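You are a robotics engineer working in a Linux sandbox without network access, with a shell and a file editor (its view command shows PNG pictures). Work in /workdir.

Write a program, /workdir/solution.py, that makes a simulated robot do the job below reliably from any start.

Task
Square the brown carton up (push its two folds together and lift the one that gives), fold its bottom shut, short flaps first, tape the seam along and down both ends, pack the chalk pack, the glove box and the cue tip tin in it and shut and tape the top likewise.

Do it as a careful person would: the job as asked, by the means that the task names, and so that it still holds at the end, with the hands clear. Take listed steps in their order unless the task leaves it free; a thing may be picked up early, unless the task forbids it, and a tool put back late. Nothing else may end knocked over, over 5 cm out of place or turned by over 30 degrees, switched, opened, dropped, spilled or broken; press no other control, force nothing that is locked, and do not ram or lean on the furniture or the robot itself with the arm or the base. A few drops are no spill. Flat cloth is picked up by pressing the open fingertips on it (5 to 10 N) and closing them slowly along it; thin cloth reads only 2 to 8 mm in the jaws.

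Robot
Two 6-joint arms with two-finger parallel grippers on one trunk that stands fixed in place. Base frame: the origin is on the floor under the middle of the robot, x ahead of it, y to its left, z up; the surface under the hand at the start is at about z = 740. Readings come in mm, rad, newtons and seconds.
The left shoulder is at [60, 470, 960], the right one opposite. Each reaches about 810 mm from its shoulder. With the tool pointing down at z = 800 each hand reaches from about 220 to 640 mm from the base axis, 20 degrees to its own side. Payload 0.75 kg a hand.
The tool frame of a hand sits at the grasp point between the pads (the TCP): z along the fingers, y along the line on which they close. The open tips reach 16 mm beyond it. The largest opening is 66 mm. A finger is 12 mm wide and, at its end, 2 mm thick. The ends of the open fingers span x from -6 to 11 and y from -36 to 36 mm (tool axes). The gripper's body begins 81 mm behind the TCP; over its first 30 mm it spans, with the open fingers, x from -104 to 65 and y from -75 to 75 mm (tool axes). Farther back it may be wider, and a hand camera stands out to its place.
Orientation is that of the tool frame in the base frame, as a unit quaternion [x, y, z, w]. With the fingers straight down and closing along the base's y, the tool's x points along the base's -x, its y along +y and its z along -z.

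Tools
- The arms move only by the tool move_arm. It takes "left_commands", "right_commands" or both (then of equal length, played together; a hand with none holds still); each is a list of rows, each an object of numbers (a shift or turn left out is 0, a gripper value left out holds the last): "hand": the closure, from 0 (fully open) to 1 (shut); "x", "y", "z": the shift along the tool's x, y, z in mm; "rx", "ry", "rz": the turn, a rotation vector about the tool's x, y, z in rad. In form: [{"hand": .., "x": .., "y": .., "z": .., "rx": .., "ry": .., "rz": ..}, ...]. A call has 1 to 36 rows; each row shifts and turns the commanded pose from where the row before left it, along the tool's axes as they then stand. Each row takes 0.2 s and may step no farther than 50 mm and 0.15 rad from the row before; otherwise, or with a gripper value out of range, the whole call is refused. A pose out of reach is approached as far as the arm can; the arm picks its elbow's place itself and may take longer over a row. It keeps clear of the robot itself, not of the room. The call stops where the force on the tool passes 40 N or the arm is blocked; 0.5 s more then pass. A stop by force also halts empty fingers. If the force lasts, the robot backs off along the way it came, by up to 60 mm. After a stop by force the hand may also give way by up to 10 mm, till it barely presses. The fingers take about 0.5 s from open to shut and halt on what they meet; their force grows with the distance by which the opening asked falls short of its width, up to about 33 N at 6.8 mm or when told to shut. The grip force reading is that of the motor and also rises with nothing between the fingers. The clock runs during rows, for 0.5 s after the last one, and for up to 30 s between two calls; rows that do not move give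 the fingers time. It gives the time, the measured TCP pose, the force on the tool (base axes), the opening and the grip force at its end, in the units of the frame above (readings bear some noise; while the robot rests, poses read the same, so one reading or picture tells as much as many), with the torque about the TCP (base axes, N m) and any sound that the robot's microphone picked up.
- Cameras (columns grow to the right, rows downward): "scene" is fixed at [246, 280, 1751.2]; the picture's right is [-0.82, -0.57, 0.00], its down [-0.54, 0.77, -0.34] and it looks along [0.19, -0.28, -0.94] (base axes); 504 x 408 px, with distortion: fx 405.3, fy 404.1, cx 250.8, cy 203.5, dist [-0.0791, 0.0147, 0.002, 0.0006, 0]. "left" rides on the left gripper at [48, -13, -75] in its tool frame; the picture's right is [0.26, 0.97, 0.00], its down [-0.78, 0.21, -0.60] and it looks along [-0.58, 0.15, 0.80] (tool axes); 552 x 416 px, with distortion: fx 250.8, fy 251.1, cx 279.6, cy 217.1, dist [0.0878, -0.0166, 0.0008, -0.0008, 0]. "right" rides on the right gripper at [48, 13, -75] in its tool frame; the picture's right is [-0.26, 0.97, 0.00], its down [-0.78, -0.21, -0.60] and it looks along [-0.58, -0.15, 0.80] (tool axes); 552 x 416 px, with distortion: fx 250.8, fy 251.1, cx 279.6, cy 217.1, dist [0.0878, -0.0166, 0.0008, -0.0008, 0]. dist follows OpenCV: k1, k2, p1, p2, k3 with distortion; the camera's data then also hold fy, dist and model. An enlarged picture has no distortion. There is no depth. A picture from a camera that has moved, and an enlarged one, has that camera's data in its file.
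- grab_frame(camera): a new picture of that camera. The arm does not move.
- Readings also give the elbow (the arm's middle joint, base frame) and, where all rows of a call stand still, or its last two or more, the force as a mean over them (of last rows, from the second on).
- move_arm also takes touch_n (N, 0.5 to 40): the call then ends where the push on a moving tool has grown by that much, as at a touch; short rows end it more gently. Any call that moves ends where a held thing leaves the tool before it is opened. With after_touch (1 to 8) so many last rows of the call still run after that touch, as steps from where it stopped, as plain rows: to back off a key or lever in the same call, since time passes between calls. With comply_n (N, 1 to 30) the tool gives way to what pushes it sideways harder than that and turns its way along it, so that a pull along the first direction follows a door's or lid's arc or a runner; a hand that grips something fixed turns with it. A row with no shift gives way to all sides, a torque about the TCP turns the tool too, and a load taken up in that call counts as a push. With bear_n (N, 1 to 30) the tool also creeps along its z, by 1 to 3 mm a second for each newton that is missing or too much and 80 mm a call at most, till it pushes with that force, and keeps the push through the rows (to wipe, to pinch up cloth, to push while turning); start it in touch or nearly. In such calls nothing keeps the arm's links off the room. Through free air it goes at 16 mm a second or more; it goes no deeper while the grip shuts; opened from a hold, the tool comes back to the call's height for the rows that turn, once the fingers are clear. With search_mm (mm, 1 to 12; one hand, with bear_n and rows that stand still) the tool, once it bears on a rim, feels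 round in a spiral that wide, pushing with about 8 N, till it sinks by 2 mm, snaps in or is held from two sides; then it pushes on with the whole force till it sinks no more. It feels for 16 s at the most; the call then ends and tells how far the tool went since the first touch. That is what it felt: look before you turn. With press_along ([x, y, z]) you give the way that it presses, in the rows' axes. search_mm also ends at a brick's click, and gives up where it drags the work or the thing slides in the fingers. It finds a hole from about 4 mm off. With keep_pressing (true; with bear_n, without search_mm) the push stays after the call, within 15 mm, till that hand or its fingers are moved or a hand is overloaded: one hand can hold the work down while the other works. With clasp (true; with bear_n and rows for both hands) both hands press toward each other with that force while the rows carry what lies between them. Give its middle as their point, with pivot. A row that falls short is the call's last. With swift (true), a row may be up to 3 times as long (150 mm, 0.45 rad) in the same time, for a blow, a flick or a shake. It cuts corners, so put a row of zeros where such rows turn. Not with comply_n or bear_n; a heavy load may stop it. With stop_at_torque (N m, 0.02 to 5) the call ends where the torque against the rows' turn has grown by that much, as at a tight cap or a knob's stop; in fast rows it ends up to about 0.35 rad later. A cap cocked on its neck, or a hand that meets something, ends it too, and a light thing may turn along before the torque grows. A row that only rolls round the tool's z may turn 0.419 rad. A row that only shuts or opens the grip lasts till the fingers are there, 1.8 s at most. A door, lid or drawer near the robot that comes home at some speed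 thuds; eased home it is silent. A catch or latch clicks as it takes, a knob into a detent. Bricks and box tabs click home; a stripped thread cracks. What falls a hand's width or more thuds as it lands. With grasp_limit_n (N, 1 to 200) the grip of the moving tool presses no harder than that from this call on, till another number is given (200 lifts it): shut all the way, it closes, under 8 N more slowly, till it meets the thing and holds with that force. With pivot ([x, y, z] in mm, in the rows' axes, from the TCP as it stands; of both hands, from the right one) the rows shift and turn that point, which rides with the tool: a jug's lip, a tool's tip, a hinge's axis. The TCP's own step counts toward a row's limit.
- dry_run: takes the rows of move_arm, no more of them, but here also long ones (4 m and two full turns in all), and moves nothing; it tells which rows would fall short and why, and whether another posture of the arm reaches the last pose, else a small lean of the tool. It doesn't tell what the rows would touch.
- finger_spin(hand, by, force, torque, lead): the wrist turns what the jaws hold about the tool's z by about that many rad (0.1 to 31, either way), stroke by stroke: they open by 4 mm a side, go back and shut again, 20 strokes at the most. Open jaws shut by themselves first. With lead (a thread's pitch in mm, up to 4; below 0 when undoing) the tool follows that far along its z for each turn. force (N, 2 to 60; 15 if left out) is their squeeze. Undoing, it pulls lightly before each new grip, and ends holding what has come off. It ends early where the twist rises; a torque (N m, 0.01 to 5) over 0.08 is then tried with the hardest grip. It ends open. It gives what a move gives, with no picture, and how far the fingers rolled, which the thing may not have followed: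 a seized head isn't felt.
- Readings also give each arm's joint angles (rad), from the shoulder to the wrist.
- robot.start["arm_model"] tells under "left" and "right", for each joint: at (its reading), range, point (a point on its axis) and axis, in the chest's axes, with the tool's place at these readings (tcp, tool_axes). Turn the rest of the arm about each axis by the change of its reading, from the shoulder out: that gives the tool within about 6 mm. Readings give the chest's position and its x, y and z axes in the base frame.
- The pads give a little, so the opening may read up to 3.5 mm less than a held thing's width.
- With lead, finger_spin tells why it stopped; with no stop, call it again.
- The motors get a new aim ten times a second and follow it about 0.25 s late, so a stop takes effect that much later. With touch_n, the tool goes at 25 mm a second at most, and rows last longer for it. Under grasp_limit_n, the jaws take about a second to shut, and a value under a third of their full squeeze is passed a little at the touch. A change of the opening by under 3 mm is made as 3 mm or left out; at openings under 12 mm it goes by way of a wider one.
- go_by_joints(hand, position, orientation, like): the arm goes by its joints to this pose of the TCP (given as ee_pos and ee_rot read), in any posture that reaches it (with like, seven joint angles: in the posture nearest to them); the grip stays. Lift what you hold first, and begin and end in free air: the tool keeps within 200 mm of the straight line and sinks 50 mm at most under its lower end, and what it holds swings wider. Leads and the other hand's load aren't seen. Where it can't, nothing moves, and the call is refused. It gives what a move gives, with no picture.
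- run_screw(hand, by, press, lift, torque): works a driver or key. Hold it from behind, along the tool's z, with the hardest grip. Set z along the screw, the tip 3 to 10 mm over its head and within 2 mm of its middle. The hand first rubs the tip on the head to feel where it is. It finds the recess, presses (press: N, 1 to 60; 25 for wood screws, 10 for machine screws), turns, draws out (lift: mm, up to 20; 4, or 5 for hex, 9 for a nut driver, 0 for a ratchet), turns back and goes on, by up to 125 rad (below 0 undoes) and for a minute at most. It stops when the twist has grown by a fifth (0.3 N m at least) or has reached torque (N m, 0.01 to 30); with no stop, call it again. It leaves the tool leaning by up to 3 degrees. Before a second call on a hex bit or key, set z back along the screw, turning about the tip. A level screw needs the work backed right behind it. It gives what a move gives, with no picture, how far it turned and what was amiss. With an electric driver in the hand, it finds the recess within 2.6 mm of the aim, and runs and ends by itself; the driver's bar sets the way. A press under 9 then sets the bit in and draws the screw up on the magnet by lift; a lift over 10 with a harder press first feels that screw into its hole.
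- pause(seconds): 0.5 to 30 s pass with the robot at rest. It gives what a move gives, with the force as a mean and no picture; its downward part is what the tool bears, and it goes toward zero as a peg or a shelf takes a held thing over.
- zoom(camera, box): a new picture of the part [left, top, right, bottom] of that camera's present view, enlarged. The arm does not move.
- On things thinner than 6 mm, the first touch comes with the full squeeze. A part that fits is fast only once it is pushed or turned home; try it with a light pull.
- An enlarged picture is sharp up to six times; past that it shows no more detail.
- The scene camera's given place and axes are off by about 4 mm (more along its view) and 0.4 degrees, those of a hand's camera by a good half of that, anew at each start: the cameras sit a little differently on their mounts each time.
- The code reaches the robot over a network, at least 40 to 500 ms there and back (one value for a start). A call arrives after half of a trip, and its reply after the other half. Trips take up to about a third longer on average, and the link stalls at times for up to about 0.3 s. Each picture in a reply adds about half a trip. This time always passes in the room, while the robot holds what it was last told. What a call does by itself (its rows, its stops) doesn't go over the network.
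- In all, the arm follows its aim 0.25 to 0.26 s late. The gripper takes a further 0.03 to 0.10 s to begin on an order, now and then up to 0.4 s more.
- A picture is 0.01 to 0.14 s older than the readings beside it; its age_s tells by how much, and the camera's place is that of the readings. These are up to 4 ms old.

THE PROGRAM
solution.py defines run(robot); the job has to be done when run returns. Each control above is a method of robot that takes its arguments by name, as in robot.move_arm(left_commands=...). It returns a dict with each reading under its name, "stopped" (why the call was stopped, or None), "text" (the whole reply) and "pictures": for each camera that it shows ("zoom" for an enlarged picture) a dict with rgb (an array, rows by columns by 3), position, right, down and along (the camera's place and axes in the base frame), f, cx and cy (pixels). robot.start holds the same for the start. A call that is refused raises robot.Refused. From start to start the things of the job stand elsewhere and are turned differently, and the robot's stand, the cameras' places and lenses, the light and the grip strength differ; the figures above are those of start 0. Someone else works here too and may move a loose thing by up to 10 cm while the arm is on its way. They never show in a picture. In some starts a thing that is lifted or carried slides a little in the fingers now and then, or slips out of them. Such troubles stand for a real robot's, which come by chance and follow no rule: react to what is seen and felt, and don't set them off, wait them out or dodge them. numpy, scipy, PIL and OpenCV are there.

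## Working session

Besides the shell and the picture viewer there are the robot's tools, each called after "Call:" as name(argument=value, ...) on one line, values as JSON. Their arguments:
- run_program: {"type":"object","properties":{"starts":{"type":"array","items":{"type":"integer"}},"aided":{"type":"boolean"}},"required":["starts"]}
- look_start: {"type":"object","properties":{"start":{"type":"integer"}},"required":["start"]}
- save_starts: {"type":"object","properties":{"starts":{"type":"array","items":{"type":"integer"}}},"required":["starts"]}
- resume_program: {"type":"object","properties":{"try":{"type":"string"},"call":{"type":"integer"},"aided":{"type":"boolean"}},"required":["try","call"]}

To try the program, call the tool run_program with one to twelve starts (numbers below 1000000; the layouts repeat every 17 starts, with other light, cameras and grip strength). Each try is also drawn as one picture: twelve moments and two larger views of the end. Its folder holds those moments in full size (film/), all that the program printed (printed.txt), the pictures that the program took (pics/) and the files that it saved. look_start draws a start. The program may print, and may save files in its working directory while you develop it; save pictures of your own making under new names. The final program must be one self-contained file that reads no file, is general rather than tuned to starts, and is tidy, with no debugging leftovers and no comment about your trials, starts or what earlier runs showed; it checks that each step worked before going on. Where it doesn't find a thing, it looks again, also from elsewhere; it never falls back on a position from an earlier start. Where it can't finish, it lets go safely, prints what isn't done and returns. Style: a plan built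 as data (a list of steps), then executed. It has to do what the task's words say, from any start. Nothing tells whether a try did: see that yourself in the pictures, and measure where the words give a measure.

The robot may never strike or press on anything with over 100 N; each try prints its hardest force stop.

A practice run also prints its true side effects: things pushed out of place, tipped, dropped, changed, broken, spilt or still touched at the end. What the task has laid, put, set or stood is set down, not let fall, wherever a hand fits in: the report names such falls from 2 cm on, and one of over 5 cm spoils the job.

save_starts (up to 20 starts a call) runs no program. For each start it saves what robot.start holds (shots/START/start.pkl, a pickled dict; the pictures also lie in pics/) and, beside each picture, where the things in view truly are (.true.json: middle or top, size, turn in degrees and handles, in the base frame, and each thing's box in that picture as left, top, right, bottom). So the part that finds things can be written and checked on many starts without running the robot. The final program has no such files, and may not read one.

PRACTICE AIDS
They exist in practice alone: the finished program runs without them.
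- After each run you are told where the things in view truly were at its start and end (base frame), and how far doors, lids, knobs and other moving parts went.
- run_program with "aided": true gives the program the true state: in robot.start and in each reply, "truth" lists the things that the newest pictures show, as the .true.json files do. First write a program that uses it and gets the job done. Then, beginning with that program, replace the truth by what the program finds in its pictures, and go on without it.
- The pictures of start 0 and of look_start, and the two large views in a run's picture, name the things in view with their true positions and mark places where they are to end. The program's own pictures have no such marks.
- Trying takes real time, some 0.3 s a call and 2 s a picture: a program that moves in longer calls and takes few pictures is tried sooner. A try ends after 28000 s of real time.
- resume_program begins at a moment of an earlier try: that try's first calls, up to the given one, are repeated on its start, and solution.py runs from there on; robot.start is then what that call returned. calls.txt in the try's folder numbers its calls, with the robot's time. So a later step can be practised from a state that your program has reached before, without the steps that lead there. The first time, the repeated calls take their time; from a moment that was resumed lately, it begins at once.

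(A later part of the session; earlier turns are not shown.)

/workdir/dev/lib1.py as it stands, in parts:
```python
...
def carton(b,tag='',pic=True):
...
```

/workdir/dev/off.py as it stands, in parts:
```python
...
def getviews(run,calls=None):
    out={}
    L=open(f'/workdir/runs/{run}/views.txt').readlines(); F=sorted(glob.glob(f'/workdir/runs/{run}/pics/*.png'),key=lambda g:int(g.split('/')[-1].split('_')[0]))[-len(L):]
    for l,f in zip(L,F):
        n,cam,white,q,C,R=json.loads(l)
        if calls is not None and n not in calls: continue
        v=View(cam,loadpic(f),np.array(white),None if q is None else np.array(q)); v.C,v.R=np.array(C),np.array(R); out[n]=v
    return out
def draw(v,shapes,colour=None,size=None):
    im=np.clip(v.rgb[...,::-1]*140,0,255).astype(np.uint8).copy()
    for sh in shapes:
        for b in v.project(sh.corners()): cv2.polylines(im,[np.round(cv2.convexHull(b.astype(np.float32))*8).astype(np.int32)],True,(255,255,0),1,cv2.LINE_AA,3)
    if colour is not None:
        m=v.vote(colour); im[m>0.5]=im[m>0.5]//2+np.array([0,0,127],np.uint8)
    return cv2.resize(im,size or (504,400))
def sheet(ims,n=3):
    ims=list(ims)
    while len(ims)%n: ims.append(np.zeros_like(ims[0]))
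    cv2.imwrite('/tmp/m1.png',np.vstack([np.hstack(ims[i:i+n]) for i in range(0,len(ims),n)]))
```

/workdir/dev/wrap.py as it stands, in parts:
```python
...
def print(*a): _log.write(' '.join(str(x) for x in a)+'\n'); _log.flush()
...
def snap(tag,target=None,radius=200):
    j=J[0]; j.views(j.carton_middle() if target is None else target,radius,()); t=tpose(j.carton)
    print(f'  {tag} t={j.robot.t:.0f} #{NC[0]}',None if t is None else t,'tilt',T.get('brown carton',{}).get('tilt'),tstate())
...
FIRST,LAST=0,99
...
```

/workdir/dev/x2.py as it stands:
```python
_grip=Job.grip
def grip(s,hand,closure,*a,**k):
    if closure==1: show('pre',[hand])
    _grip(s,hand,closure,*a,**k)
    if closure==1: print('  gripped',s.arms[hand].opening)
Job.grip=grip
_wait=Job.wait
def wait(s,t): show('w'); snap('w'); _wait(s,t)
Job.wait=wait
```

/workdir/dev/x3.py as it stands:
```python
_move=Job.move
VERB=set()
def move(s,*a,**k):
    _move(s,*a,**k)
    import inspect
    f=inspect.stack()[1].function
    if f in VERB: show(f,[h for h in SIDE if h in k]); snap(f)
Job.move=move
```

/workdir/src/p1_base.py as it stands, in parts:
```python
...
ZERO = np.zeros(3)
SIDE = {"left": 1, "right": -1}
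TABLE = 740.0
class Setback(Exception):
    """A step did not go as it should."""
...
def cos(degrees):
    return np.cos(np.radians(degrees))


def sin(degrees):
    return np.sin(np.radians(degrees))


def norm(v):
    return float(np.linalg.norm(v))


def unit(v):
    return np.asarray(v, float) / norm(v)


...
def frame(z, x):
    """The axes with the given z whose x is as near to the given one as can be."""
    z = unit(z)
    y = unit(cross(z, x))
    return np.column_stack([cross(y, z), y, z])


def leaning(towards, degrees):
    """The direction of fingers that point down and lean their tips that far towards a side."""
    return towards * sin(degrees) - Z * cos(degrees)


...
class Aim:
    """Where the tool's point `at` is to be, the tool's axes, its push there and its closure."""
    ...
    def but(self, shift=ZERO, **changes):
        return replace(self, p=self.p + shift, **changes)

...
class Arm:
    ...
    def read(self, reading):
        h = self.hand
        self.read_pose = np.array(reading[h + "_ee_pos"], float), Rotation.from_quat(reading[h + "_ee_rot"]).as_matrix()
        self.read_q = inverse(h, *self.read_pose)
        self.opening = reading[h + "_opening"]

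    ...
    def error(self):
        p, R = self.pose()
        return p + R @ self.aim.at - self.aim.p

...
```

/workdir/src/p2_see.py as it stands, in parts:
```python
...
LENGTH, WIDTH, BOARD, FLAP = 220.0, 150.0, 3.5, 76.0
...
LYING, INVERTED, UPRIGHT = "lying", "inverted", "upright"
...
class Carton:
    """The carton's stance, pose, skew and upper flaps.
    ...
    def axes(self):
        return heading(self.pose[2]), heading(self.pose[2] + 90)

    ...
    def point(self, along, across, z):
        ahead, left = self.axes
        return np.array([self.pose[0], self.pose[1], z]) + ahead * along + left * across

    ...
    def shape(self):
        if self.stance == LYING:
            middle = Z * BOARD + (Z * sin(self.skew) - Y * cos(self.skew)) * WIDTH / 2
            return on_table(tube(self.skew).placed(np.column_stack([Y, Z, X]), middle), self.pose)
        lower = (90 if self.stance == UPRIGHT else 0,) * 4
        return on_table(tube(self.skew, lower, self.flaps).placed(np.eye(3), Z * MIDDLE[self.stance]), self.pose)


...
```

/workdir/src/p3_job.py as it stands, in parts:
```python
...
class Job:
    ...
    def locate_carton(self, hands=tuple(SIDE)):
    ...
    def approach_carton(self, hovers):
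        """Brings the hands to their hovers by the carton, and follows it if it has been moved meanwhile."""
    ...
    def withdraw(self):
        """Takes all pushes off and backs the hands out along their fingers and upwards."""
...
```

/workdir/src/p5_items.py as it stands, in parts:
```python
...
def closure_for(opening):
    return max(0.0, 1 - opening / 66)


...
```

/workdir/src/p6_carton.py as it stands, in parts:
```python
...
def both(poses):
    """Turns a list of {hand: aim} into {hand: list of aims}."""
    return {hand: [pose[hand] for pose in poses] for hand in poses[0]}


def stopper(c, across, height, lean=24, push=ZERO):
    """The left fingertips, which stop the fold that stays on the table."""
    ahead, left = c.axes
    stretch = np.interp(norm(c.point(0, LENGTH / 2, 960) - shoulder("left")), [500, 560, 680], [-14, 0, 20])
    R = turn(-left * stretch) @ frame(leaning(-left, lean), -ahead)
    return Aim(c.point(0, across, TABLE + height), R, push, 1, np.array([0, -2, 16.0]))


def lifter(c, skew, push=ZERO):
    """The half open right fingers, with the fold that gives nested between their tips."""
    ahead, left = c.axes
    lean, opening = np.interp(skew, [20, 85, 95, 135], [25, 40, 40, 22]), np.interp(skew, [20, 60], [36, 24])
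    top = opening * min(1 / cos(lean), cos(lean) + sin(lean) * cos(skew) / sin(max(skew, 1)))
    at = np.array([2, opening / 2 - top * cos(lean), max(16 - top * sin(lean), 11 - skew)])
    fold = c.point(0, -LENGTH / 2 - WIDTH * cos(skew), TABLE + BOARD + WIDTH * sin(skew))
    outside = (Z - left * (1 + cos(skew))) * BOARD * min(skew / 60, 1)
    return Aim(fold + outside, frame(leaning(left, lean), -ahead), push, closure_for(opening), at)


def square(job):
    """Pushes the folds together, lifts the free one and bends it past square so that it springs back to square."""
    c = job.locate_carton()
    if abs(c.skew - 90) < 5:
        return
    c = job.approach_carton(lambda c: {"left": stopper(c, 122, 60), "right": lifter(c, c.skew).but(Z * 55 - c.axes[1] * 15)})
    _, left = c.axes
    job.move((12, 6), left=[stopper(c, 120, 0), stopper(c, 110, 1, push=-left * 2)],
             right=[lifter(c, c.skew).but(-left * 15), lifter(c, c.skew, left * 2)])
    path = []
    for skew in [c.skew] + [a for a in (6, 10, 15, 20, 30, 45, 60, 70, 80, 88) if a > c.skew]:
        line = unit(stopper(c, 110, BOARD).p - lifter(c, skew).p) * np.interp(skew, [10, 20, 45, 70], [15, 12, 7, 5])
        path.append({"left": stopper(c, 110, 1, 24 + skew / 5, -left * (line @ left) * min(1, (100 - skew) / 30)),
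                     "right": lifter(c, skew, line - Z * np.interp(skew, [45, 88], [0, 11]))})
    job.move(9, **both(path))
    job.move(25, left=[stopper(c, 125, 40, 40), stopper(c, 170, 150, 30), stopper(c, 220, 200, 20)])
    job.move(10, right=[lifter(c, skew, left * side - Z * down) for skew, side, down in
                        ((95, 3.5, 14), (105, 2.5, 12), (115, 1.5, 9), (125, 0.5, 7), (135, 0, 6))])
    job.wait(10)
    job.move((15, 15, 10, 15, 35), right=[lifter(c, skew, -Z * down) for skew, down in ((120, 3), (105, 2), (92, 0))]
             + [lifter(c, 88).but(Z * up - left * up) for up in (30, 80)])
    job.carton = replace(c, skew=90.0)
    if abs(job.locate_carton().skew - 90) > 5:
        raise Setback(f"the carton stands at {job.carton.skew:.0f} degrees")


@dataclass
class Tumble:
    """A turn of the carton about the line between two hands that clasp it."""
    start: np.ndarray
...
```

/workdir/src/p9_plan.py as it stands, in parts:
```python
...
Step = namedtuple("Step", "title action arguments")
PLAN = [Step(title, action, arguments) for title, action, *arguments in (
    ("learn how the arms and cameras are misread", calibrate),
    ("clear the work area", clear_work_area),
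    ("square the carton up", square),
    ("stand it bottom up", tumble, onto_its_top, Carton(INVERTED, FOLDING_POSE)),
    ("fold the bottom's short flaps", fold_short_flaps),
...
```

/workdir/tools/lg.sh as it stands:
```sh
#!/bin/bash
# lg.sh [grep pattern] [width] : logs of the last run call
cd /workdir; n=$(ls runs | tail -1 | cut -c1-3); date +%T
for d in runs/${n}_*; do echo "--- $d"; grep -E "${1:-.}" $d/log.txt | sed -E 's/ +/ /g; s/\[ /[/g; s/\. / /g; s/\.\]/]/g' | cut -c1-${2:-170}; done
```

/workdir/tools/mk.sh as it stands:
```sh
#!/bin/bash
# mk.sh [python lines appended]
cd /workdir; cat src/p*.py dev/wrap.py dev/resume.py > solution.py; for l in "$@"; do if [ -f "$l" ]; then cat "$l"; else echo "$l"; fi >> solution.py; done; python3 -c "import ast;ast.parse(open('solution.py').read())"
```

Call:
resume_program(try="033_start14", call=109, aided=true)

```text
start 14: the program ran to its end; ended at 179 s after 12 calls; force stops 0; side effects: carton right is still touched; picture: runs/034_start14/film.png
truly, at the start (base frame, mm): brown carton middle [351.0, -79.0, 742.0], turned -67.0 degrees; chalk pack middle [354.0, 232.0, 753.0], turned -168.0 degrees; brown carton inside top [310.0, -96.0, 818.0], turned -67.0 degrees; glove box middle [481.0, 130.0, 756.0], turned 114.0 degrees; cue tip tin middle [527.0, -5.0, 752.0], turned 6.0 degrees; brown carton front bottom flap middle [269.0, -113.0, 742.0], turned to 0.0 degrees (shut 90.0, open 0.0); brown carton left bottom flap middle [260.0, -79.0, 748.0], turned to 0.0 degrees (shut 90.0, open 0.0); brown carton left wall middle [338.0, -47.0, 748.0], turned to 2.0 degrees (shut 90.0, open 0.0); brown carton back wall middle [409.0, -218.0, 751.0], turned to 178.0 degrees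 (shut 90.0, open 0.0); brown carton back bottom flap middle [327.0, -252.0, 751.0], turned to 0.0 degrees (shut 90.0, open 0.0); brown carton left top flap middle [416.0, -14.0, 748.0], turned to 0.0 degrees (shut 90.0, open 0.0); brown carton front top flap middle [434.0, -45.0, 742.0], turned to 0.0 degrees (shut 90.0, open 0.0); brown carton right bottom flap middle [344.0, -283.0, 744.0], turned to -0.0 degrees (shut 90.0, open 0.0); brown carton right wall middle [423.0, -250.0, 744.0], turned to 2.0 degrees (shut 90.0, open 0.0); brown carton back top flap middle [491.0, -184.0, 751.0], turned to 0.0 degrees (shut 90.0, open 0.0); brown carton right top flap middle [501.0, -218.0, 744.0], turned to -0.0 degrees (shut 90.0, open 0.0)
truly, at the end (base frame, mm): brown carton middle [349.0, -74.0, 774.0], turned -67.0 degrees; chalk pack middle [354.0, 232.0, 753.0], turned -168.0 degrees; brown carton inside top [299.0, -71.0, 848.0], turned -67.0 degrees; glove box middle [494.0, 218.0, 756.0], turned 120.0 degrees; cue tip tin middle [524.0, 337.0, 752.0], turned -9.0 degrees; brown carton right wall middle [419.0, -236.0, 832.0], turned to 2.0 degrees (shut 90.0, open 0.0); brown carton left wall middle [335.0, -42.0, 770.0], turned to 2.0 degrees (shut 90.0, open 0.0); brown carton back wall middle [405.0, -203.0, 828.0], turned to 178.0 degrees (shut 90.0, open 0.0); brown carton right top flap middle [497.0, -202.0, 832.0], turned to -0.0 degrees (shut 90.0, open 0.0); brown carton right bottom flap middle [341.0, -270.0, 832.0], turned to -0.0 degrees (shut 90.0, open 0.0); brown carton left top flap middle [413.0, -8.0, 770.0], turned to 0.0 degrees (shut 90.0, open 0.0); brown carton left bottom flap middle [257.0, -76.0, 770.0], turned to 0.0 degrees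 (shut 90.0, open 0.0); brown carton back top flap middle [487.0, -168.0, 828.0], turned to 0.0 degrees (shut 90.0, open 0.0); brown carton back bottom flap middle [324.0, -239.0, 828.0], turned to 0.0 degrees (shut 90.0, open 0.0); brown carton front top flap middle [431.0, -39.0, 774.0], turned to 0.0 degrees (shut 90.0, open 0.0); brown carton front bottom flap middle [268.0, -110.0, 774.0], turned to 0.0 degrees (shut 90.0, open 0.0)
truly, parts that move: brown carton front bottom flap turns from 90 (shut) to 0 (open) degrees: 0 at the start, 0 to 0 on the way, 0 at the end; brown carton left bottom flap turns from 90 (shut) to 0 (open) degrees: 0 at the start, 0 to 0 on the way, 0 at the end; brown carton left wall turns from 90 (shut) to 0 (open) degrees: 2 at the start, 2 to 2 on the way, 2 at the end; brown carton back wall turns from 90 (shut) to 0 (open) degrees: 178 at the start, 178 to 178 on the way, 178 at the end; brown carton back bottom flap turns from 90 (shut) to 0 (open) degrees: 0 at the start, 0 to 0 on the way, 0 at the end; brown carton left top flap turns from 90 (shut) to 0 (open) degrees: 0 at the start, 0 to 0 on the way, 0 at the end; brown carton front top flap turns from 90 (shut) to 0 (open) degrees: 0 at the start, 0 to 0 on the way, 0 at the end; brown carton right bottom flap turns from 90 (shut) to 0 (open) degrees: -0 at the start, -0 to -0 on the way, -0 at the end
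```

```bash
cd /workdir; tools/lg.sh . 200; ls runs/034_start14/pics | tail -8
```

```text
14:31:50
--- runs/034_start14
== 2 square the carton up t=164 #110
 carton #114 [348.6 -80.9 22.7 2 0 0 0 0 ] n325 s0.99 d0.9 err [-2.4 -1.9 -0.3] bW=178 lW=2 rW=2
 carton #118 [349.2 -78 22.8 2 0 0 0 0 ] n114 s0.91 d1.1 err [-1.8 1 -0.2] bW=178 lW=2 rW=2
 square t=174 l aim[306.1 20.6 741 ] err[0.7 0.4 0.2] re0.4 F[-4.1 7.2 2.6] op0.0
 square t=174 r aim[449.1 -320.9 748.8] err[-0.3 2.9 -1.5] re1.0 F[7.4 -1.4 -3.7] op36.4
 square t=174 #120 [351 -79 23] tilt 0 bW=178 lW=2 rW=2
 STOP 179.2 stopped in row 19 (right hand): the held thing left the tool; the commanded pose is now the measured one
e
 ~~~~~~~~~~~^^^^^^^^^^^^^^^^^^^^^
 File "solution.py", line 1151, in square
 job.move(9, **both(path))
 ~~~~~~~~^^^^^^^^^^^^^^^^^
 File "solution.py", line 1486, in move
 _move(s,*a,**k)
 ~~~~~^^^^^^^^^^
 File "solution.py", line 728, in move
 self.play({hand: path + path[-1:] * hold for hand, path in paths.items()})
 ~~~~~~~~~^^^^^^^^^^^^^^^^^^^^^^^^^^^^^^^^^^^^^^^^^^^^^^^^^^^^^^^^^^^^^^^^^
 File "solution.py", line 715, in play
 raise Setback(f"a move was stopped: {stopped}")
<run_path>.Setback: a move was stopped: stopped in row 19 (right hand): the held thing left the tool; the commanded pose is now the measured one
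138_zoom.json
138_zoom.png
139_left.json
139_left.png
140_right.json
140_right.png
143_zoom.json
143_zoom.png
```

```bash
cd /workdir; cat > dev/x4.py <<'EOF'
def square(job):
    c = job.locate_carton()
    c = job.approach_carton(lambda c: {"left": stopper(c, 122, 60), "right": lifter(c, c.skew).but(Z * 55 - c.axes[1] * 15)})
    ahead, left = c.axes
    def rt(skew,h,lean,push=ZERO,op=36,back=0):
        p=c.point(0,-110-150*cos(skew)-back,TABLE+h+150*(sin(skew)-sin(2)))
        return Aim(p,frame(leaning(left,lean),-ahead),push,closure_for(op),np.array([2,-op/2 if op else 2,16.]))
    for hl,ll,hr,lr,op in ((1,24,3,25,36),(1,24,6,25,36),(1,24,8,25,36),(1,24,10,25,36),(1,24,12,25,36),(3.5,24,3,25,36),(5.5,24,3,25,36),(3.5,24,8,25,36),(1,24,1,0,0),(1,24,1,-10,0),(1,10,1,-20,0)):
        job.move((12, 6), left=[stopper(c, 120, hl,ll), stopper(c, 110, hl,ll, push=-left * 2)], right=[rt(2,hr,lr,op=op,back=15), rt(2,hr,lr, left * 2,op)])
        z0=[job.arms[h].error()[2] for h in SIDE]
        path=[]
        for skew in (2,6,10):
            line = unit(stopper(c, 110, BOARD).p - rt(skew,8.7,lr).p) * 15
            path.append({"left": stopper(c, 110, hl, ll, -left * (line @ left)),"right": rt(skew,hr,lr,line,op)})
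        try: job.move(9, **both(path))
        except Setback as e: print(e)
        print(hl,ll,hr,lr,op,'z0',np.array(z0),'err',job.arms['left'].error(),job.arms['right'].error()); snap('  ')
        job.move(9,left=[stopper(c,110,hl,ll,-left*3),stopper(c,122,hl,ll)],right=[rt(2,hr,lr,left*3,op),rt(2,hr,lr,op=op,back=15)])
        snap('    after')
PLAN[2]=Step('sq',square,()); LAST=2
EOF
tools/mk.sh dev/x4.py
```

```text
(no output)
```

Call:
resume_program(try="033_start14", call=109, aided=true)

```text
start 14: the program ran to its end; ended at 241 s after 64 calls; force stops 0; side effects: carton left is still touched; picture: runs/035_start14/film.png
truly, at the start (base frame, mm): brown carton middle [351.0, -79.0, 742.0], turned -67.0 degrees; chalk pack middle [354.0, 232.0, 753.0], turned -168.0 degrees; brown carton inside top [310.0, -96.0, 818.0], turned -67.0 degrees; glove box middle [481.0, 130.0, 756.0], turned 114.0 degrees; cue tip tin middle [527.0, -5.0, 752.0], turned 6.0 degrees; brown carton front bottom flap middle [269.0, -113.0, 742.0], turned to 0.0 degrees (shut 90.0, open 0.0); brown carton left bottom flap middle [260.0, -79.0, 748.0], turned to 0.0 degrees (shut 90.0, open 0.0); brown carton left wall middle [338.0, -47.0, 748.0], turned to 2.0 degrees (shut 90.0, open 0.0); brown carton back wall middle [409.0, -218.0, 751.0], turned to 178.0 degrees (shut 90.0, open 0.0); brown carton back bottom flap middle [327.0, -252.0, 751.0], turned to 0.0 degrees (shut 90.0, open 0.0); brown carton left top flap middle [416.0, -14.0, 748.0], turned to 0.0 degrees (shut 90.0, open 0.0); brown carton front top flap middle [434.0, -45.0, 742.0], turned to 0.0 degrees (shut 90.0, open 0.0); brown carton right bottom flap middle [344.0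, -283.0, 744.0], turned to -0.0 degrees (shut 90.0, open 0.0); brown carton right wall middle [423.0, -250.0, 744.0], turned to 2.0 degrees (shut 90.0, open 0.0); brown carton back top flap middle [491.0, -184.0, 751.0], turned to 0.0 degrees (shut 90.0, open 0.0); brown carton right top flap middle [501.0, -218.0, 744.0], turned to -0.0 degrees (shut 90.0, open 0.0)
truly, at the end (base frame, mm): brown carton middle [324.0, -19.0, 742.0], turned -69.0 degrees; chalk pack middle [354.0, 232.0, 753.0], turned -168.0 degrees; brown carton inside top [282.0, -34.0, 818.0], turned -69.0 degrees; glove box middle [494.0, 218.0, 756.0], turned 120.0 degrees; cue tip tin middle [524.0, 337.0, 752.0], turned -9.0 degrees; brown carton left wall middle [311.0, 14.0, 748.0], turned to 2.0 degrees (shut 90.0, open 0.0); brown carton left top flap middle [391.0, 44.0, 748.0], turned to 0.0 degrees (shut 90.0, open 0.0); brown carton left bottom flap middle [232.0, -16.0, 748.0], turned to 0.0 degrees (shut 90.0, open 0.0); brown carton front top flap middle [407.0, 13.0, 742.0], turned to 0.1 degrees (shut 90.0, open 0.0); brown carton front bottom flap middle [241.0, -50.0, 742.0], turned to 0.1 degrees (shut 90.0, open 0.0); brown carton right wall middle [389.0, -192.0, 744.0], turned to 2.0 degrees (shut 90.0, open 0.0); brown carton right top flap middle [469.0, -162.0, 744.0], turned to -0.0 degrees (shut 90.0, open 0.0); brown carton right bottom flap middle [310.0, -222.0, 744.0], turned to -0.0 degrees (shut 90.0, open 0.0); brown carton back wall middle [377.0, -159.0, 751.0], turned to 178.0 degrees (shut 90.0, open 0.0); brown carton back top flap middle [460.0, -127.0, 751.0], turned to 0.0 degrees (shut 90.0, open 0.0); red tape gun middle [546.0, -500.0, 769.0],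 turned -10.0 degrees
truly, parts that move: brown carton front bottom flap turns from 90 (shut) to 0 (open) degrees: 0 at the start, 0 to 0.1 on the way, 0.1 at the end; brown carton left bottom flap turns from 90 (shut) to 0 (open) degrees: 0 at the start, 0 to 0 on the way, 0 at the end; brown carton left wall turns from 90 (shut) to 0 (open) degrees: 2 at the start, 2 to 10.2 on the way, 2 at the end; brown carton back wall turns from 90 (shut) to 0 (open) degrees: 178 at the start, 169.8 to 178 on the way, 178 at the end; brown carton back bottom flap turns from 90 (shut) to 0 (open) degrees: 0 at the start, 0 to 0 on the way, 0 at the end; brown carton left top flap turns from 90 (shut) to 0 (open) degrees: 0 at the start, 0 to 0 on the way, 0 at the end; brown carton front top flap turns from 90 (shut) to 0 (open) degrees: 0 at the start, 0 to 0.1 on the way, 0.1 at the end; brown carton right bottom flap turns from 90 (shut) to 0 (open) degrees: -0 at the start, -0 to -0 on the way, -0 at the end
```

```bash
cd /workdir; tools/lg.sh . 200
```

```text
14:37:05
--- runs/035_start14
== 2 sq t=164 #110
 carton #114 [348.6 -80.9 22.7 2 0 0 0 0 ] n323 s0.99 d0.9 err [-2.4 -1.9 -0.3] bW=178 lW=2 rW=2
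 carton #118 [349.5 -77.5 22.7 2 0 0 0 0 ] n110 s0.93 d1.1 err [-1.5 1.5 -0.3] bW=178 lW=2 rW=2
1 24 3 25 36 z0 [0.2 -1.2] err [1.1 -1.6 0.2] [-1.4 3.7 -1.3]
 t=176 #121 [351 -80 23] tilt 3 bW=178 lW=2 rW=2
 after t=178 #123 [350 -81 23] tilt 0 bW=178 lW=2 rW=2
1 24 6 25 36 z0 [0.9 -2.6] err [1.4 -1.1 0.1] [-1.4 3.2 -0.4]
 t=182 #126 [349 -81 23] tilt 4 bW=178 lW=2 rW=2
 after t=185 #128 [349 -81 23] tilt 0 bW=178 lW=2 rW=2
1 24 8 25 36 z0 [1 -3.8] err [1 -1.2 0.8] [-3.5 1.9 -3.4]
 t=189 #131 [348 -81 23] tilt 3 bW=178 lW=2 rW=2
 after t=191 #133 [349 -81 23] tilt 0 bW=178 lW=2 rW=2
1 24 10 25 36 z0 [0.6 -2.9] err [1.4 -0.7 -0.1] [-2.4 4.1 -1.5]
 t=195 #136 [348 -81 23] tilt 0 bW=170 lW=10 rW=10
 after t=197 #138 [348 -81 23] tilt 0 bW=178 lW=2 rW=2
1 24 12 25 36 z0 [0.4 -3.3] err [0.5 -0.4 0.2] [-4.4 3.8 -2.9]
 t=201 #141 [346 -82 23] tilt 0 bW=170 lW=10 rW=10
 after t=203 #143 [346 -82 23] tilt 0 bW=178 lW=2 rW=2
3.5 24 3 25 36 z0 [0.4 -0.5] err [0.8 -0.1 -0.2] [-1.5 4.4 -3 ]
 t=207 #146 [346 -81 23] tilt 3 bW=178 lW=2 rW=2
 after t=210 #148 [345 -82 23] tilt 0 bW=178 lW=2 rW=2
5.5 24 3 25 36 z0 [2.2 -3.4] err [5.1 -11.2 8.2] [-20.8 38.5 -2.3]
 t=214 #151 [327 -44 22] tilt 0 bW=178 lW=2 rW=2
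 after t=216 #153 [322 -33 22] tilt 0 bW=178 lW=2 rW=2
3.5 24 8 25 36 z0 [6.1 -3.9] err [5.8 -10.9 9.3] [-20.8 38.9 -2.5]
 t=220 #156 [329 -44 22] tilt 0 bW=178 lW=2 rW=2
 after t=222 #158 [324 -31 22] tilt 0 bW=178 lW=2 rW=2
1 24 1 0 0 z0 [8.7 -2.4] err [5.4 -12.2 10.9] [-19.1 37.8 -3.7]
 t=226 #161 [331 -42 21] tilt 0 bW=178 lW=2 rW=2
 after t=229 #163 [326 -29 21] tilt 0 bW=178 lW=2 rW=2
1 24 1 -10 0 z0 [8.5 -2.8] err [5.5 -12.7 11.3] [-17.6 38.6 -5.2]
 t=233 #166 [332 -38 21] tilt 0 bW=178 lW=2 rW=2
 after t=235 #168 [326 -24 21] tilt 0 bW=178 lW=2 rW=2
1 10 1 -20 0 z0 [8.1 -1.2] err [6.2 -16 11.2] [-14.2 40.8 -4.5]
 t=239 #171 [331 -34 21] tilt 0 bW=178 lW=2 rW=2
 after t=241 #173 [324 -19 21] tilt 0 bW=178 lW=2 rW=2
== end t=241 #173
```

```bash
cd /workdir; python3 - <<'EOF'
s=open('src/p6_carton.py').read()
a=s.index('def lifter(c'); b=s.index('@dataclass\nclass Tumble')
new='''def lifter(c, skew, push=ZERO):
    """The right fingers, a little apart: the lower tip meets the flat fold, later the corner nests between both."""
    ahead, left = c.axes
    lean, opening = np.interp(skew, [20, 85, 95, 135], [25, 40, 40, 22]), 24
    top = opening * min(1 / cos(lean), cos(lean) + sin(lean) * cos(skew) / sin(max(skew, 1)))
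    nested = np.clip((skew - 20) / 50, 0, 1)
    at = np.array([2, opening / 2 - top * cos(lean), 16 - top * sin(lean) * nested])
    fold = c.point(0, -LENGTH / 2 - WIDTH * cos(skew), TABLE + BOARD + WIDTH * sin(skew))
    outside = (Z - left * (1 + cos(skew))) * BOARD * nested
    return Aim(fold + outside, frame(leaning(left, lean), -ahead), push, closure_for(opening), at)


def squeeze(c, skew, rise=0.0, effort=1.0):
    """Both hands pushing the folds together along the carton's diagonal."""
    left = c.axes[1]
    line = unit(stopper(c, 110, BOARD).p - lifter(c, skew).p) * np.interp(skew, [10, 20, 45, 70], [15, 12, 7, 5]) * effort
    return {"left": stopper(c, 110, 0, 24 + skew / 5, -left * (line @ left) * min(1, (100 - skew) / 30) - Z),
            "right": lifter(c, skew, line - Z * np.interp(skew, [45, 88], [0, 11])).but(Z * rise)}


def spare_span(job):
    """How much farther apart the two hands are than they should be."""
    left, right = job.arms.values()
    return norm(left.aim.p + left.error() - right.aim.p - right.error()) - norm(left.aim.p - right.aim.p)


def pop_open(job, height):
    """Pushes the folds together, the free one at the seam between its two layers, and lifts it; True if it gives."""
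    c = job.approach_carton(lambda c: {"left": stopper(c, 122, 60), "right": lifter(c, c.skew).but(Z * 55 - c.axes[1] * 15)})
    left, arm = c.axes[1], job.arms["right"]
    aim, rise = lifter(c, c.skew).but(-left * 9), 0.0
    if c.skew < 10:
        job.move((12, 4), 1, left=stopper(c, 120, 0), right=[aim, replace(aim, p=aim.p * [1, 1, 0] + Z * TABLE, push=-Z * 3)])
        wanted = arm.aim.p[2] + arm.error()[2] + height + WIDTH * (sin(c.skew) - sin(2))
        rise = wanted - aim.p[2]
        for near in (3, 6):
            job.move(3, 1, left=stopper(c, 118 - near, 0, push=-Z), right=aim.but(left * near + Z * rise))
            rise += wanted - arm.aim.p[2] - arm.error()[2]
    else:
        job.move(12, left=stopper(c, 120, 0), right=aim)
    job.move(4, 1, **both([squeeze(c, c.skew, rise, 0.2), squeeze(c, c.skew, rise)]))
    path = [squeeze(c, skew, rise) for skew in (c.skew, 6, 10, 15, 20, 30, 40) if skew >= c.skew]
    if spare_span(job) > -15:
        job.move(9, 1, **both(path))
        if abs(spare_span(job)) < 12:
            return True
        job.move(12, **both(path[::-1] + [squeeze(c, c.skew, rise, 0.1)]))
    job.withdraw()
    return False


def square(job):
    """Opens the flat carton and bends it past square, so that it springs back to square."""
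    if abs(job.locate_carton().skew - 90) < 5:
        return
    if not any(pop_open(job, height) for height in (8, 10, 6.5, 9)):
        raise Setback("the fold does not give")
    c = job.carton
    left = c.axes[1]
    job.move(9, **both([squeeze(c, skew) for skew in (50, 60, 70, 80, 88) if skew > min(c.skew, 85)]))
    job.move(25, left=[stopper(c, 125, 40, 40), stopper(c, 170, 150, 30), stopper(c, 220, 200, 20)])
    job.move(10, right=[lifter(c, skew, left * side - Z * down) for skew, side, down in
                        ((95, 3.5, 14), (105, 2.5, 12), (115, 1.5, 9), (125, 0.5, 7), (135, 0, 6))])
    job.wait(10)
    job.move((15, 15, 10, 15, 35), right=[lifter(c, skew, -Z * down) for skew, down in ((120, 3), (105, 2), (92, 0))]
             + [lifter(c, 88).but(Z * up - left * up) for up in (30, 80)])
    job.carton = replace(c, skew=90.0)
    if abs(job.locate_carton().skew - 90) > 5:
        raise Setback(f"the carton stands at {job.carton.skew:.0f} degrees")


'''
open('src/p6_carton.py','w').write(s[:a]+new+s[b:])
EOF
tools/mk.sh dev/x2.py dev/x3.py "VERB={'square','pop_open','perform','fold_short_flaps','swing','fold_long_flaps'}"
```

```text
(no output)
```

Call:
resume_program(try="033_start14", call=109, aided=true)

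```text
start 14: the program ran to its end; ended at 259 s after 65 calls; force stops 0; side effects: none; picture: runs/036_start14/film.png
truly, at the start (base frame, mm): brown carton middle [351.0, -79.0, 742.0], turned -67.0 degrees; chalk pack middle [354.0, 232.0, 753.0], turned -168.0 degrees; brown carton inside top [310.0, -96.0, 818.0], turned -67.0 degrees; glove box middle [481.0, 130.0, 756.0], turned 114.0 degrees; cue tip tin middle [527.0, -5.0, 752.0], turned 6.0 degrees; brown carton front bottom flap middle [269.0, -113.0, 742.0], turned to 0.0 degrees (shut 90.0, open 0.0); brown carton left bottom flap middle [260.0, -79.0, 748.0], turned to 0.0 degrees (shut 90.0, open 0.0); brown carton left wall middle [338.0, -47.0, 748.0], turned to 2.0 degrees (shut 90.0, open 0.0); brown carton back wall middle [409.0, -218.0, 751.0], turned to 178.0 degrees (shut 90.0, open 0.0); brown carton back bottom flap middle [327.0, -252.0, 751.0], turned to 0.0 degrees (shut 90.0, open 0.0); brown carton left top flap middle [416.0, -14.0, 748.0], turned to 0.0 degrees (shut 90.0, open 0.0); brown carton front top flap middle [434.0, -45.0, 742.0], turned to 0.0 degrees (shut 90.0, open 0.0); brown carton right bottom flap middle [344.0, -283.0, 744.0], turned to -0.0 degrees (shut 90.0, open 0.0); brown carton right wall middle [423.0, -250.0, 744.0], turned to 2.0 degrees (shut 90.0, open 0.0); brown carton back top flap middle [491.0, -184.0, 751.0], turned to 0.0 degrees (shut 90.0, open 0.0); brown carton right top flap middle [501.0, -218.0, 744.0], turned to -0.0 degrees (shut 90.0, open 0.0)
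truly, at the end (base frame, mm): brown carton middle [328.0, -25.0, 866.0], turned -89.0 degrees; chalk pack middle [354.0, 232.0, 753.0], turned -168.0 degrees; brown carton inside top [405.0, -24.0, 911.0], turned -89.0 degrees; brown carton left bottom flap middle [402.0, 46.0, 911.0], turned to 93.2 degrees (shut 90.0, open 0.0); brown carton front bottom flap middle [327.0, -25.0, 955.0], turned to -1.4 degrees (shut 90.0, open 0.0); brown carton left wall middle [403.0, 84.0, 866.0], turned to 87.4 degrees (shut 90.0, open 0.0); brown carton right bottom flap middle [407.0, -101.0, 911.0], turned to 93.7 degrees (shut 90.0, open 0.0); brown carton right wall middle [406.0, -139.0, 866.0], turned to 87.4 degrees (shut 90.0, open 0.0); brown carton back bottom flap middle [482.0, -30.0, 955.0], turned to -1.0 degrees (shut 90.0, open 0.0); brown carton left top flap middle [403.0, 84.0, 782.0], turned to -0.0 degrees (shut 90.0, open 0.0); brown carton back wall middle [482.0, -30.0, 866.0], turned to 92.6 degrees (shut 90.0, open 0.0); brown carton right top flap middle [406.0, -139.0, 782.0], turned to -0.0 degrees (shut 90.0, open 0.0); brown carton front top flap middle [329.0, -25.0, 778.0], turned to 1.8 degrees (shut 90.0, open 0.0); brown carton back top flap middle [482.0, -30.0, 778.0], turned to -0.4 degrees (shut 90.0, open 0.0)
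truly, parts that move: brown carton front bottom flap turns from 90 (shut) to 0 (open) degrees: 0 at the start, -1.4 to 0.1 on the way, -1.4 at the end; brown carton left bottom flap turns from 90 (shut) to 0 (open) degrees: 0 at the start, 0 to 149.7 on the way, 93.2 at the end; brown carton left wall turns from 90 (shut) to 0 (open) degrees: 2 at the start, 2 to 135 on the way, 87.4 at the end; brown carton back wall turns from 90 (shut) to 0 (open) degrees: 178 at the start, 45 to 178 on the way, 92.6 at the end; brown carton back bottom flap turns from 90 (shut) to 0 (open) degrees: 0 at the start, -1 to 0 on the way, -1 at the end; brown carton left top flap turns from 90 (shut) to 0 (open) degrees: 0 at the start, 0 to 0 on the way, -0 at the end; brown carton front top flap turns from 90 (shut) to 0 (open) degrees: 0 at the start, 0 to 3.9 on the way, 1.8 at the end; brown carton right bottom flap turns from 90 (shut) to 0 (open) degrees: -0 at the start, -0 to 149.4 on the way, 93.7 at the end
```

```bash
cd /workdir; tools/lg.sh . 200
```

```text
14:41:05
--- runs/036_start14
== 2 square the carton up t=164 #110
 carton #114 [348.6 -80.9 22.7 2 0 0 0 0 ] n323 s0.99 d0.9 err [-2.4 -1.9 -0.3] bW=178 lW=2 rW=2
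 carton #118 [349.3 -77.4 22.7 2 0 0 0 0 ] n111 s0.94 d1.1 err [-1.7 1.6 -0.3] bW=178 lW=2 rW=2
 pop_open t=174 l aim[302.2 29.7 740 ] err[1.9 -1.6 1.9] re0.2 F[-3.1 3.9 1.4] op0.0
 pop_open t=174 r aim[452.5 -329 740 ] err[-1.7 3.5 -0.5] re0.9 F[-3.7 -2.4 8.5] op24.5
 pop_open t=174 #120 [352 -79 23] tilt 0 bW=178 lW=2 rW=2
 pop_open t=176 l aim[304.2 25.1 740 ] err[2.3 0.6 1.2] re0.4 F[-3.6 6.3 3 ] op0.0
 pop_open t=176 r aim[451.3 -326.2 747.4] err[-2.5 4 -2.7] re0.9 F[5.1 0 -5.2] op24.5
 pop_open t=176 #122 [352 -79 22] tilt 0 bW=178 lW=2 rW=2
 pop_open t=177 l aim[305.3 22.4 740 ] err[2.7 0.4 1 ] re0.5 F[-3.4 7.8 3.8] op0.0
 pop_open t=177 r aim[450.2 -323.5 750.1] err[-2.5 3.6 -2.4] re1.0 F[5.6 0.1 -3.9] op24.5
 pop_open t=177 #124 [352 -79 22] tilt 0 bW=178 lW=2 rW=2
 pop_open t=179 l aim[306.1 20.5 740 ] err[2.3 -2.1 0.9] re0.3 F[-8.8 17.8 7.2] op0.0
 pop_open t=179 r aim[449 -320.7 749.8] err[-0.9 3.3 -1.5] re1.0 F[10.2 -14.2 -2.6] op27.0
 pop_open t=179 #126 [352 -81 23] tilt 0 bW=178 lW=2 rW=2
 pop_open t=183 l aim[306.1 20.5 740 ] err[2.5 -2.3 1.6] re0.6 F[2.2 -0.7 -2.3] op0.0
 pop_open t=183 r aim[436.4 -290.7 842.5] err[0.8 2.8 2.4] re1.0 F[2.9 -7.8 -0.4] op25.6
 pop_open t=183 #128 [353 -82 23] tilt 0 bW=139 lW=41 rW=41
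 square t=187 l aim[306.1 20.5 740 ] err[1.7 -0.8 2.1] re0.4 F[-2.1 4.9 6.6] op0.0
 square t=187 r aim[394.5 -190.6 896.9] err[1.9 3.8 10.9] re1.6 F[4 -1.3 13.7] op23.0
 square t=187 #130 [353 -80 24] tilt 1 bW=92 lW=88 rW=88
 square t=190 l aim[263.6 122 940 ] err[-0.3 2.1 1 ] re0.4 F[-0.3 0.2 -3.4] op0.0
 square t=190 #132 [353 -80 24] tilt 0 bW=92 lW=88 rW=88
 square t=193 r aim[350.5 -85.5 853.1] err[6 -2.9 4.9] re0.6 F[-5 -7.3 10.1] op24.1
 square t=193 #134 [363 -95 22] tilt 0 bB=-1 lB=2 bW=45 lW=135 rW=135
 w t=193 l aim[263.6 122 940 ] err[0.1 2.1 1.8] re0.4 F[-0.5 -0.9 -3.4] op0.0
 w t=193 r aim[350.5 -85.5 853.1] err[6 -2.9 4.9] re0.6 F[-5 -7.3 10.1] op24.1
 w t=193 #135 [363 -95 22] tilt 0 bB=-1 lB=2 bW=45 lW=135 rW=135
 square t=208 r aim[425.4 -264.4 976.9] err[1.8 -1.4 -1.2] re0.8 F[-0.6 -0.6 -2.6] op24.5
 square t=208 #138 [361 -105 22] tilt 0 bB=-1 lB=1 bW=88 lW=92 rW=92
 carton #142 [357.4 -104.5 22.2 92 0 0 0 0 ] n195 s0.98 d1.1 err [-3.6 0.5 0.2] bB=-1 lB=1 bW=88 lW=92 rW=92
== 3 stand it bottom up t=212 #142
 carton #146 [357.4 -104.4 22.1 92 0 0 0 0 ] n197 s0.98 d1.1 err [-3.6 0.6 0.1] bB=-1 lB=1 bW=88 lW=92 rW=92
 carton #150 [358.3 -105.3 22.3 92.5 0 0 0 0 ] n79 s0.94 d0.9 err [-2.7 -0.3 0.3] bB=-1 lB=1 bW=88 lW=92 rW=92
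 perform t=222 l aim[314.6 0.7 833.5] err[2.3 -1.2 1.9] re0.5 F[-5.2 12.1 6.9] op49.7
 perform t=222 r aim[400.2 -209.5 833.5] err[1.5 -0.6 -1.6] re0.7 F[5.7 -7.5 -4 ] op49.3
 perform t=222 #152 [361 -105 22] tilt 0 bB=-1 lB=1 bW=90 lW=90 rW=90
 perform t=228 l aim[425 83.5 879 ] err[-3.8 -3.6 0.2] re0.5 F[-4.8 6.8 2.9] op50.0
 perform t=228 r aim[425 -143.5 879 ] err[1.8 0.2 0.6] re0.7 F[1.3 -5.5 1.1] op49.7
 perform t=228 #154 [334 -30 2] tilt 92 bB=-1 lB=1 bW=93 lW=87 rW=87
 perform t=231 l aim[425 153.5 927 ] err[-1.1 -2.3 -0.3] re0.8 F[4.6 -2.6 -4.4] op50.0
 perform t=231 r aim[425 -213.5 927 ] err[0.5 0.8 0.7] re0.9 F[3.6 0.9 -4.4] op49.3
 perform t=231 #156 [335 -29 1] tilt 90 bB=-1 lB=1 bW=92 lW=88 rW=88
 carton #160 [408.1 -30.5 91.2 91.6 0.6 -16 134 0.9] n252 s0.98 d1.1 err [-3.6 -2.8 0.2] bB=-1 lB=1 bW=92 lW=88 rW=88
== 4 fold the bottom's short flaps t=235 #160
 carton #164 [409.1 -28.7 91.3 91.6 -0.4 -22.7 154 110 ] n116 s0.89 d0.8 err [-2.6 -1.1 0.3] bB=-1 lB=1 bW=92 lW=88 rW=88
 fold_short_flaps t=246 l aim[409.2 60.7 872.7] err[5 -2 5] re0.8 F[6.1 -14.8 5.1] op0.0
 fold_short_flaps t=246 r aim[413.1 -121.6 872.7] err[4.3 3 7.4] re1.4 F[6.5 14.6 6.7] op0.0
 fold_short_flaps t=246 #166 [404.7 -23.7 91 ] tilt 90 bB=-1 fB=-1 lB=150 rB=149 bt=-1 ft=4 bW=93 lW=87 rW=87
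 w t=246 l aim[409.2 60.7 872.7] err[5 -2 5] re0.8 F[6.1 -14.8 5.1] op0.0
 w t=246 r aim[413.1 -121.6 872.7] err[4.3 3 7.4] re1.4 F[6.5 14.6 6.7] op0.0
 w t=246 #167 [404.7 -23.7 91 ] tilt 90 bB=-1 fB=-1 lB=150 rB=149 bt=-1 ft=4 bW=93 lW=87 rW=87
 fold_short_flaps t=254 l aim[409.5 47.2 1034.2] err[-2.8 -0.8 -4.4] re0.5 F[0 0.3 -2.9] op0.0
 fold_short_flaps t=254 r aim[412.8 -108.1 1034.2] err[1.3 -0.9 -1.9] re0.4 F[0.1 1 -3.3] op0.0
 fold_short_flaps t=254 #170 [404.7 -23.7 91 ] tilt 90 bB=-1 fB=-1 lB=93 rB=94 ft=2 bW=93 lW=87 rW=87
 carton #174 [401.9 -28.7 90.9 91.1 2.3 -19.7 134 110.4] n244 s0.94 d1.3 err [-2.8 -5.1 -0.1] bB=-1 fB=-1 lB=93 rB=94 ft=2 bW=93 lW=87 rW=87
Traceback (most recent call last):
 File "solution.py", line 1502, in run
 try: ok=carry_out(job,step) if RETRY else step.action(job,*step.arguments) or True
 ~~~~~~~~~~~^^^^^^^^^^^^^^^^^^^^^
 File "solution.py", line 1336, in fold_short_flaps
 raise Setback("a short flap still stands up")
<run_path>.Setback: a short flap still stands up
```

```bash
cd /workdir; cat > dev/t11.py <<'EOF'
exec(open('dev/off.py').read())
V=getviews('036_start14',[158,159,160,172,173,174])
c1=Carton(INVERTED,np.array([408.1,-30.5,91.2]),91.6,(0,0,0,0)); c2=Carton(INVERTED,np.array([403,-27,91.]),91.6,(0,93,0,93))
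sheet([draw(v,[(c1 if n<165 else c2).shape()]) for n,v in V.items()])
EOF
python3 dev/t11.py
```

```text
(no output)
```

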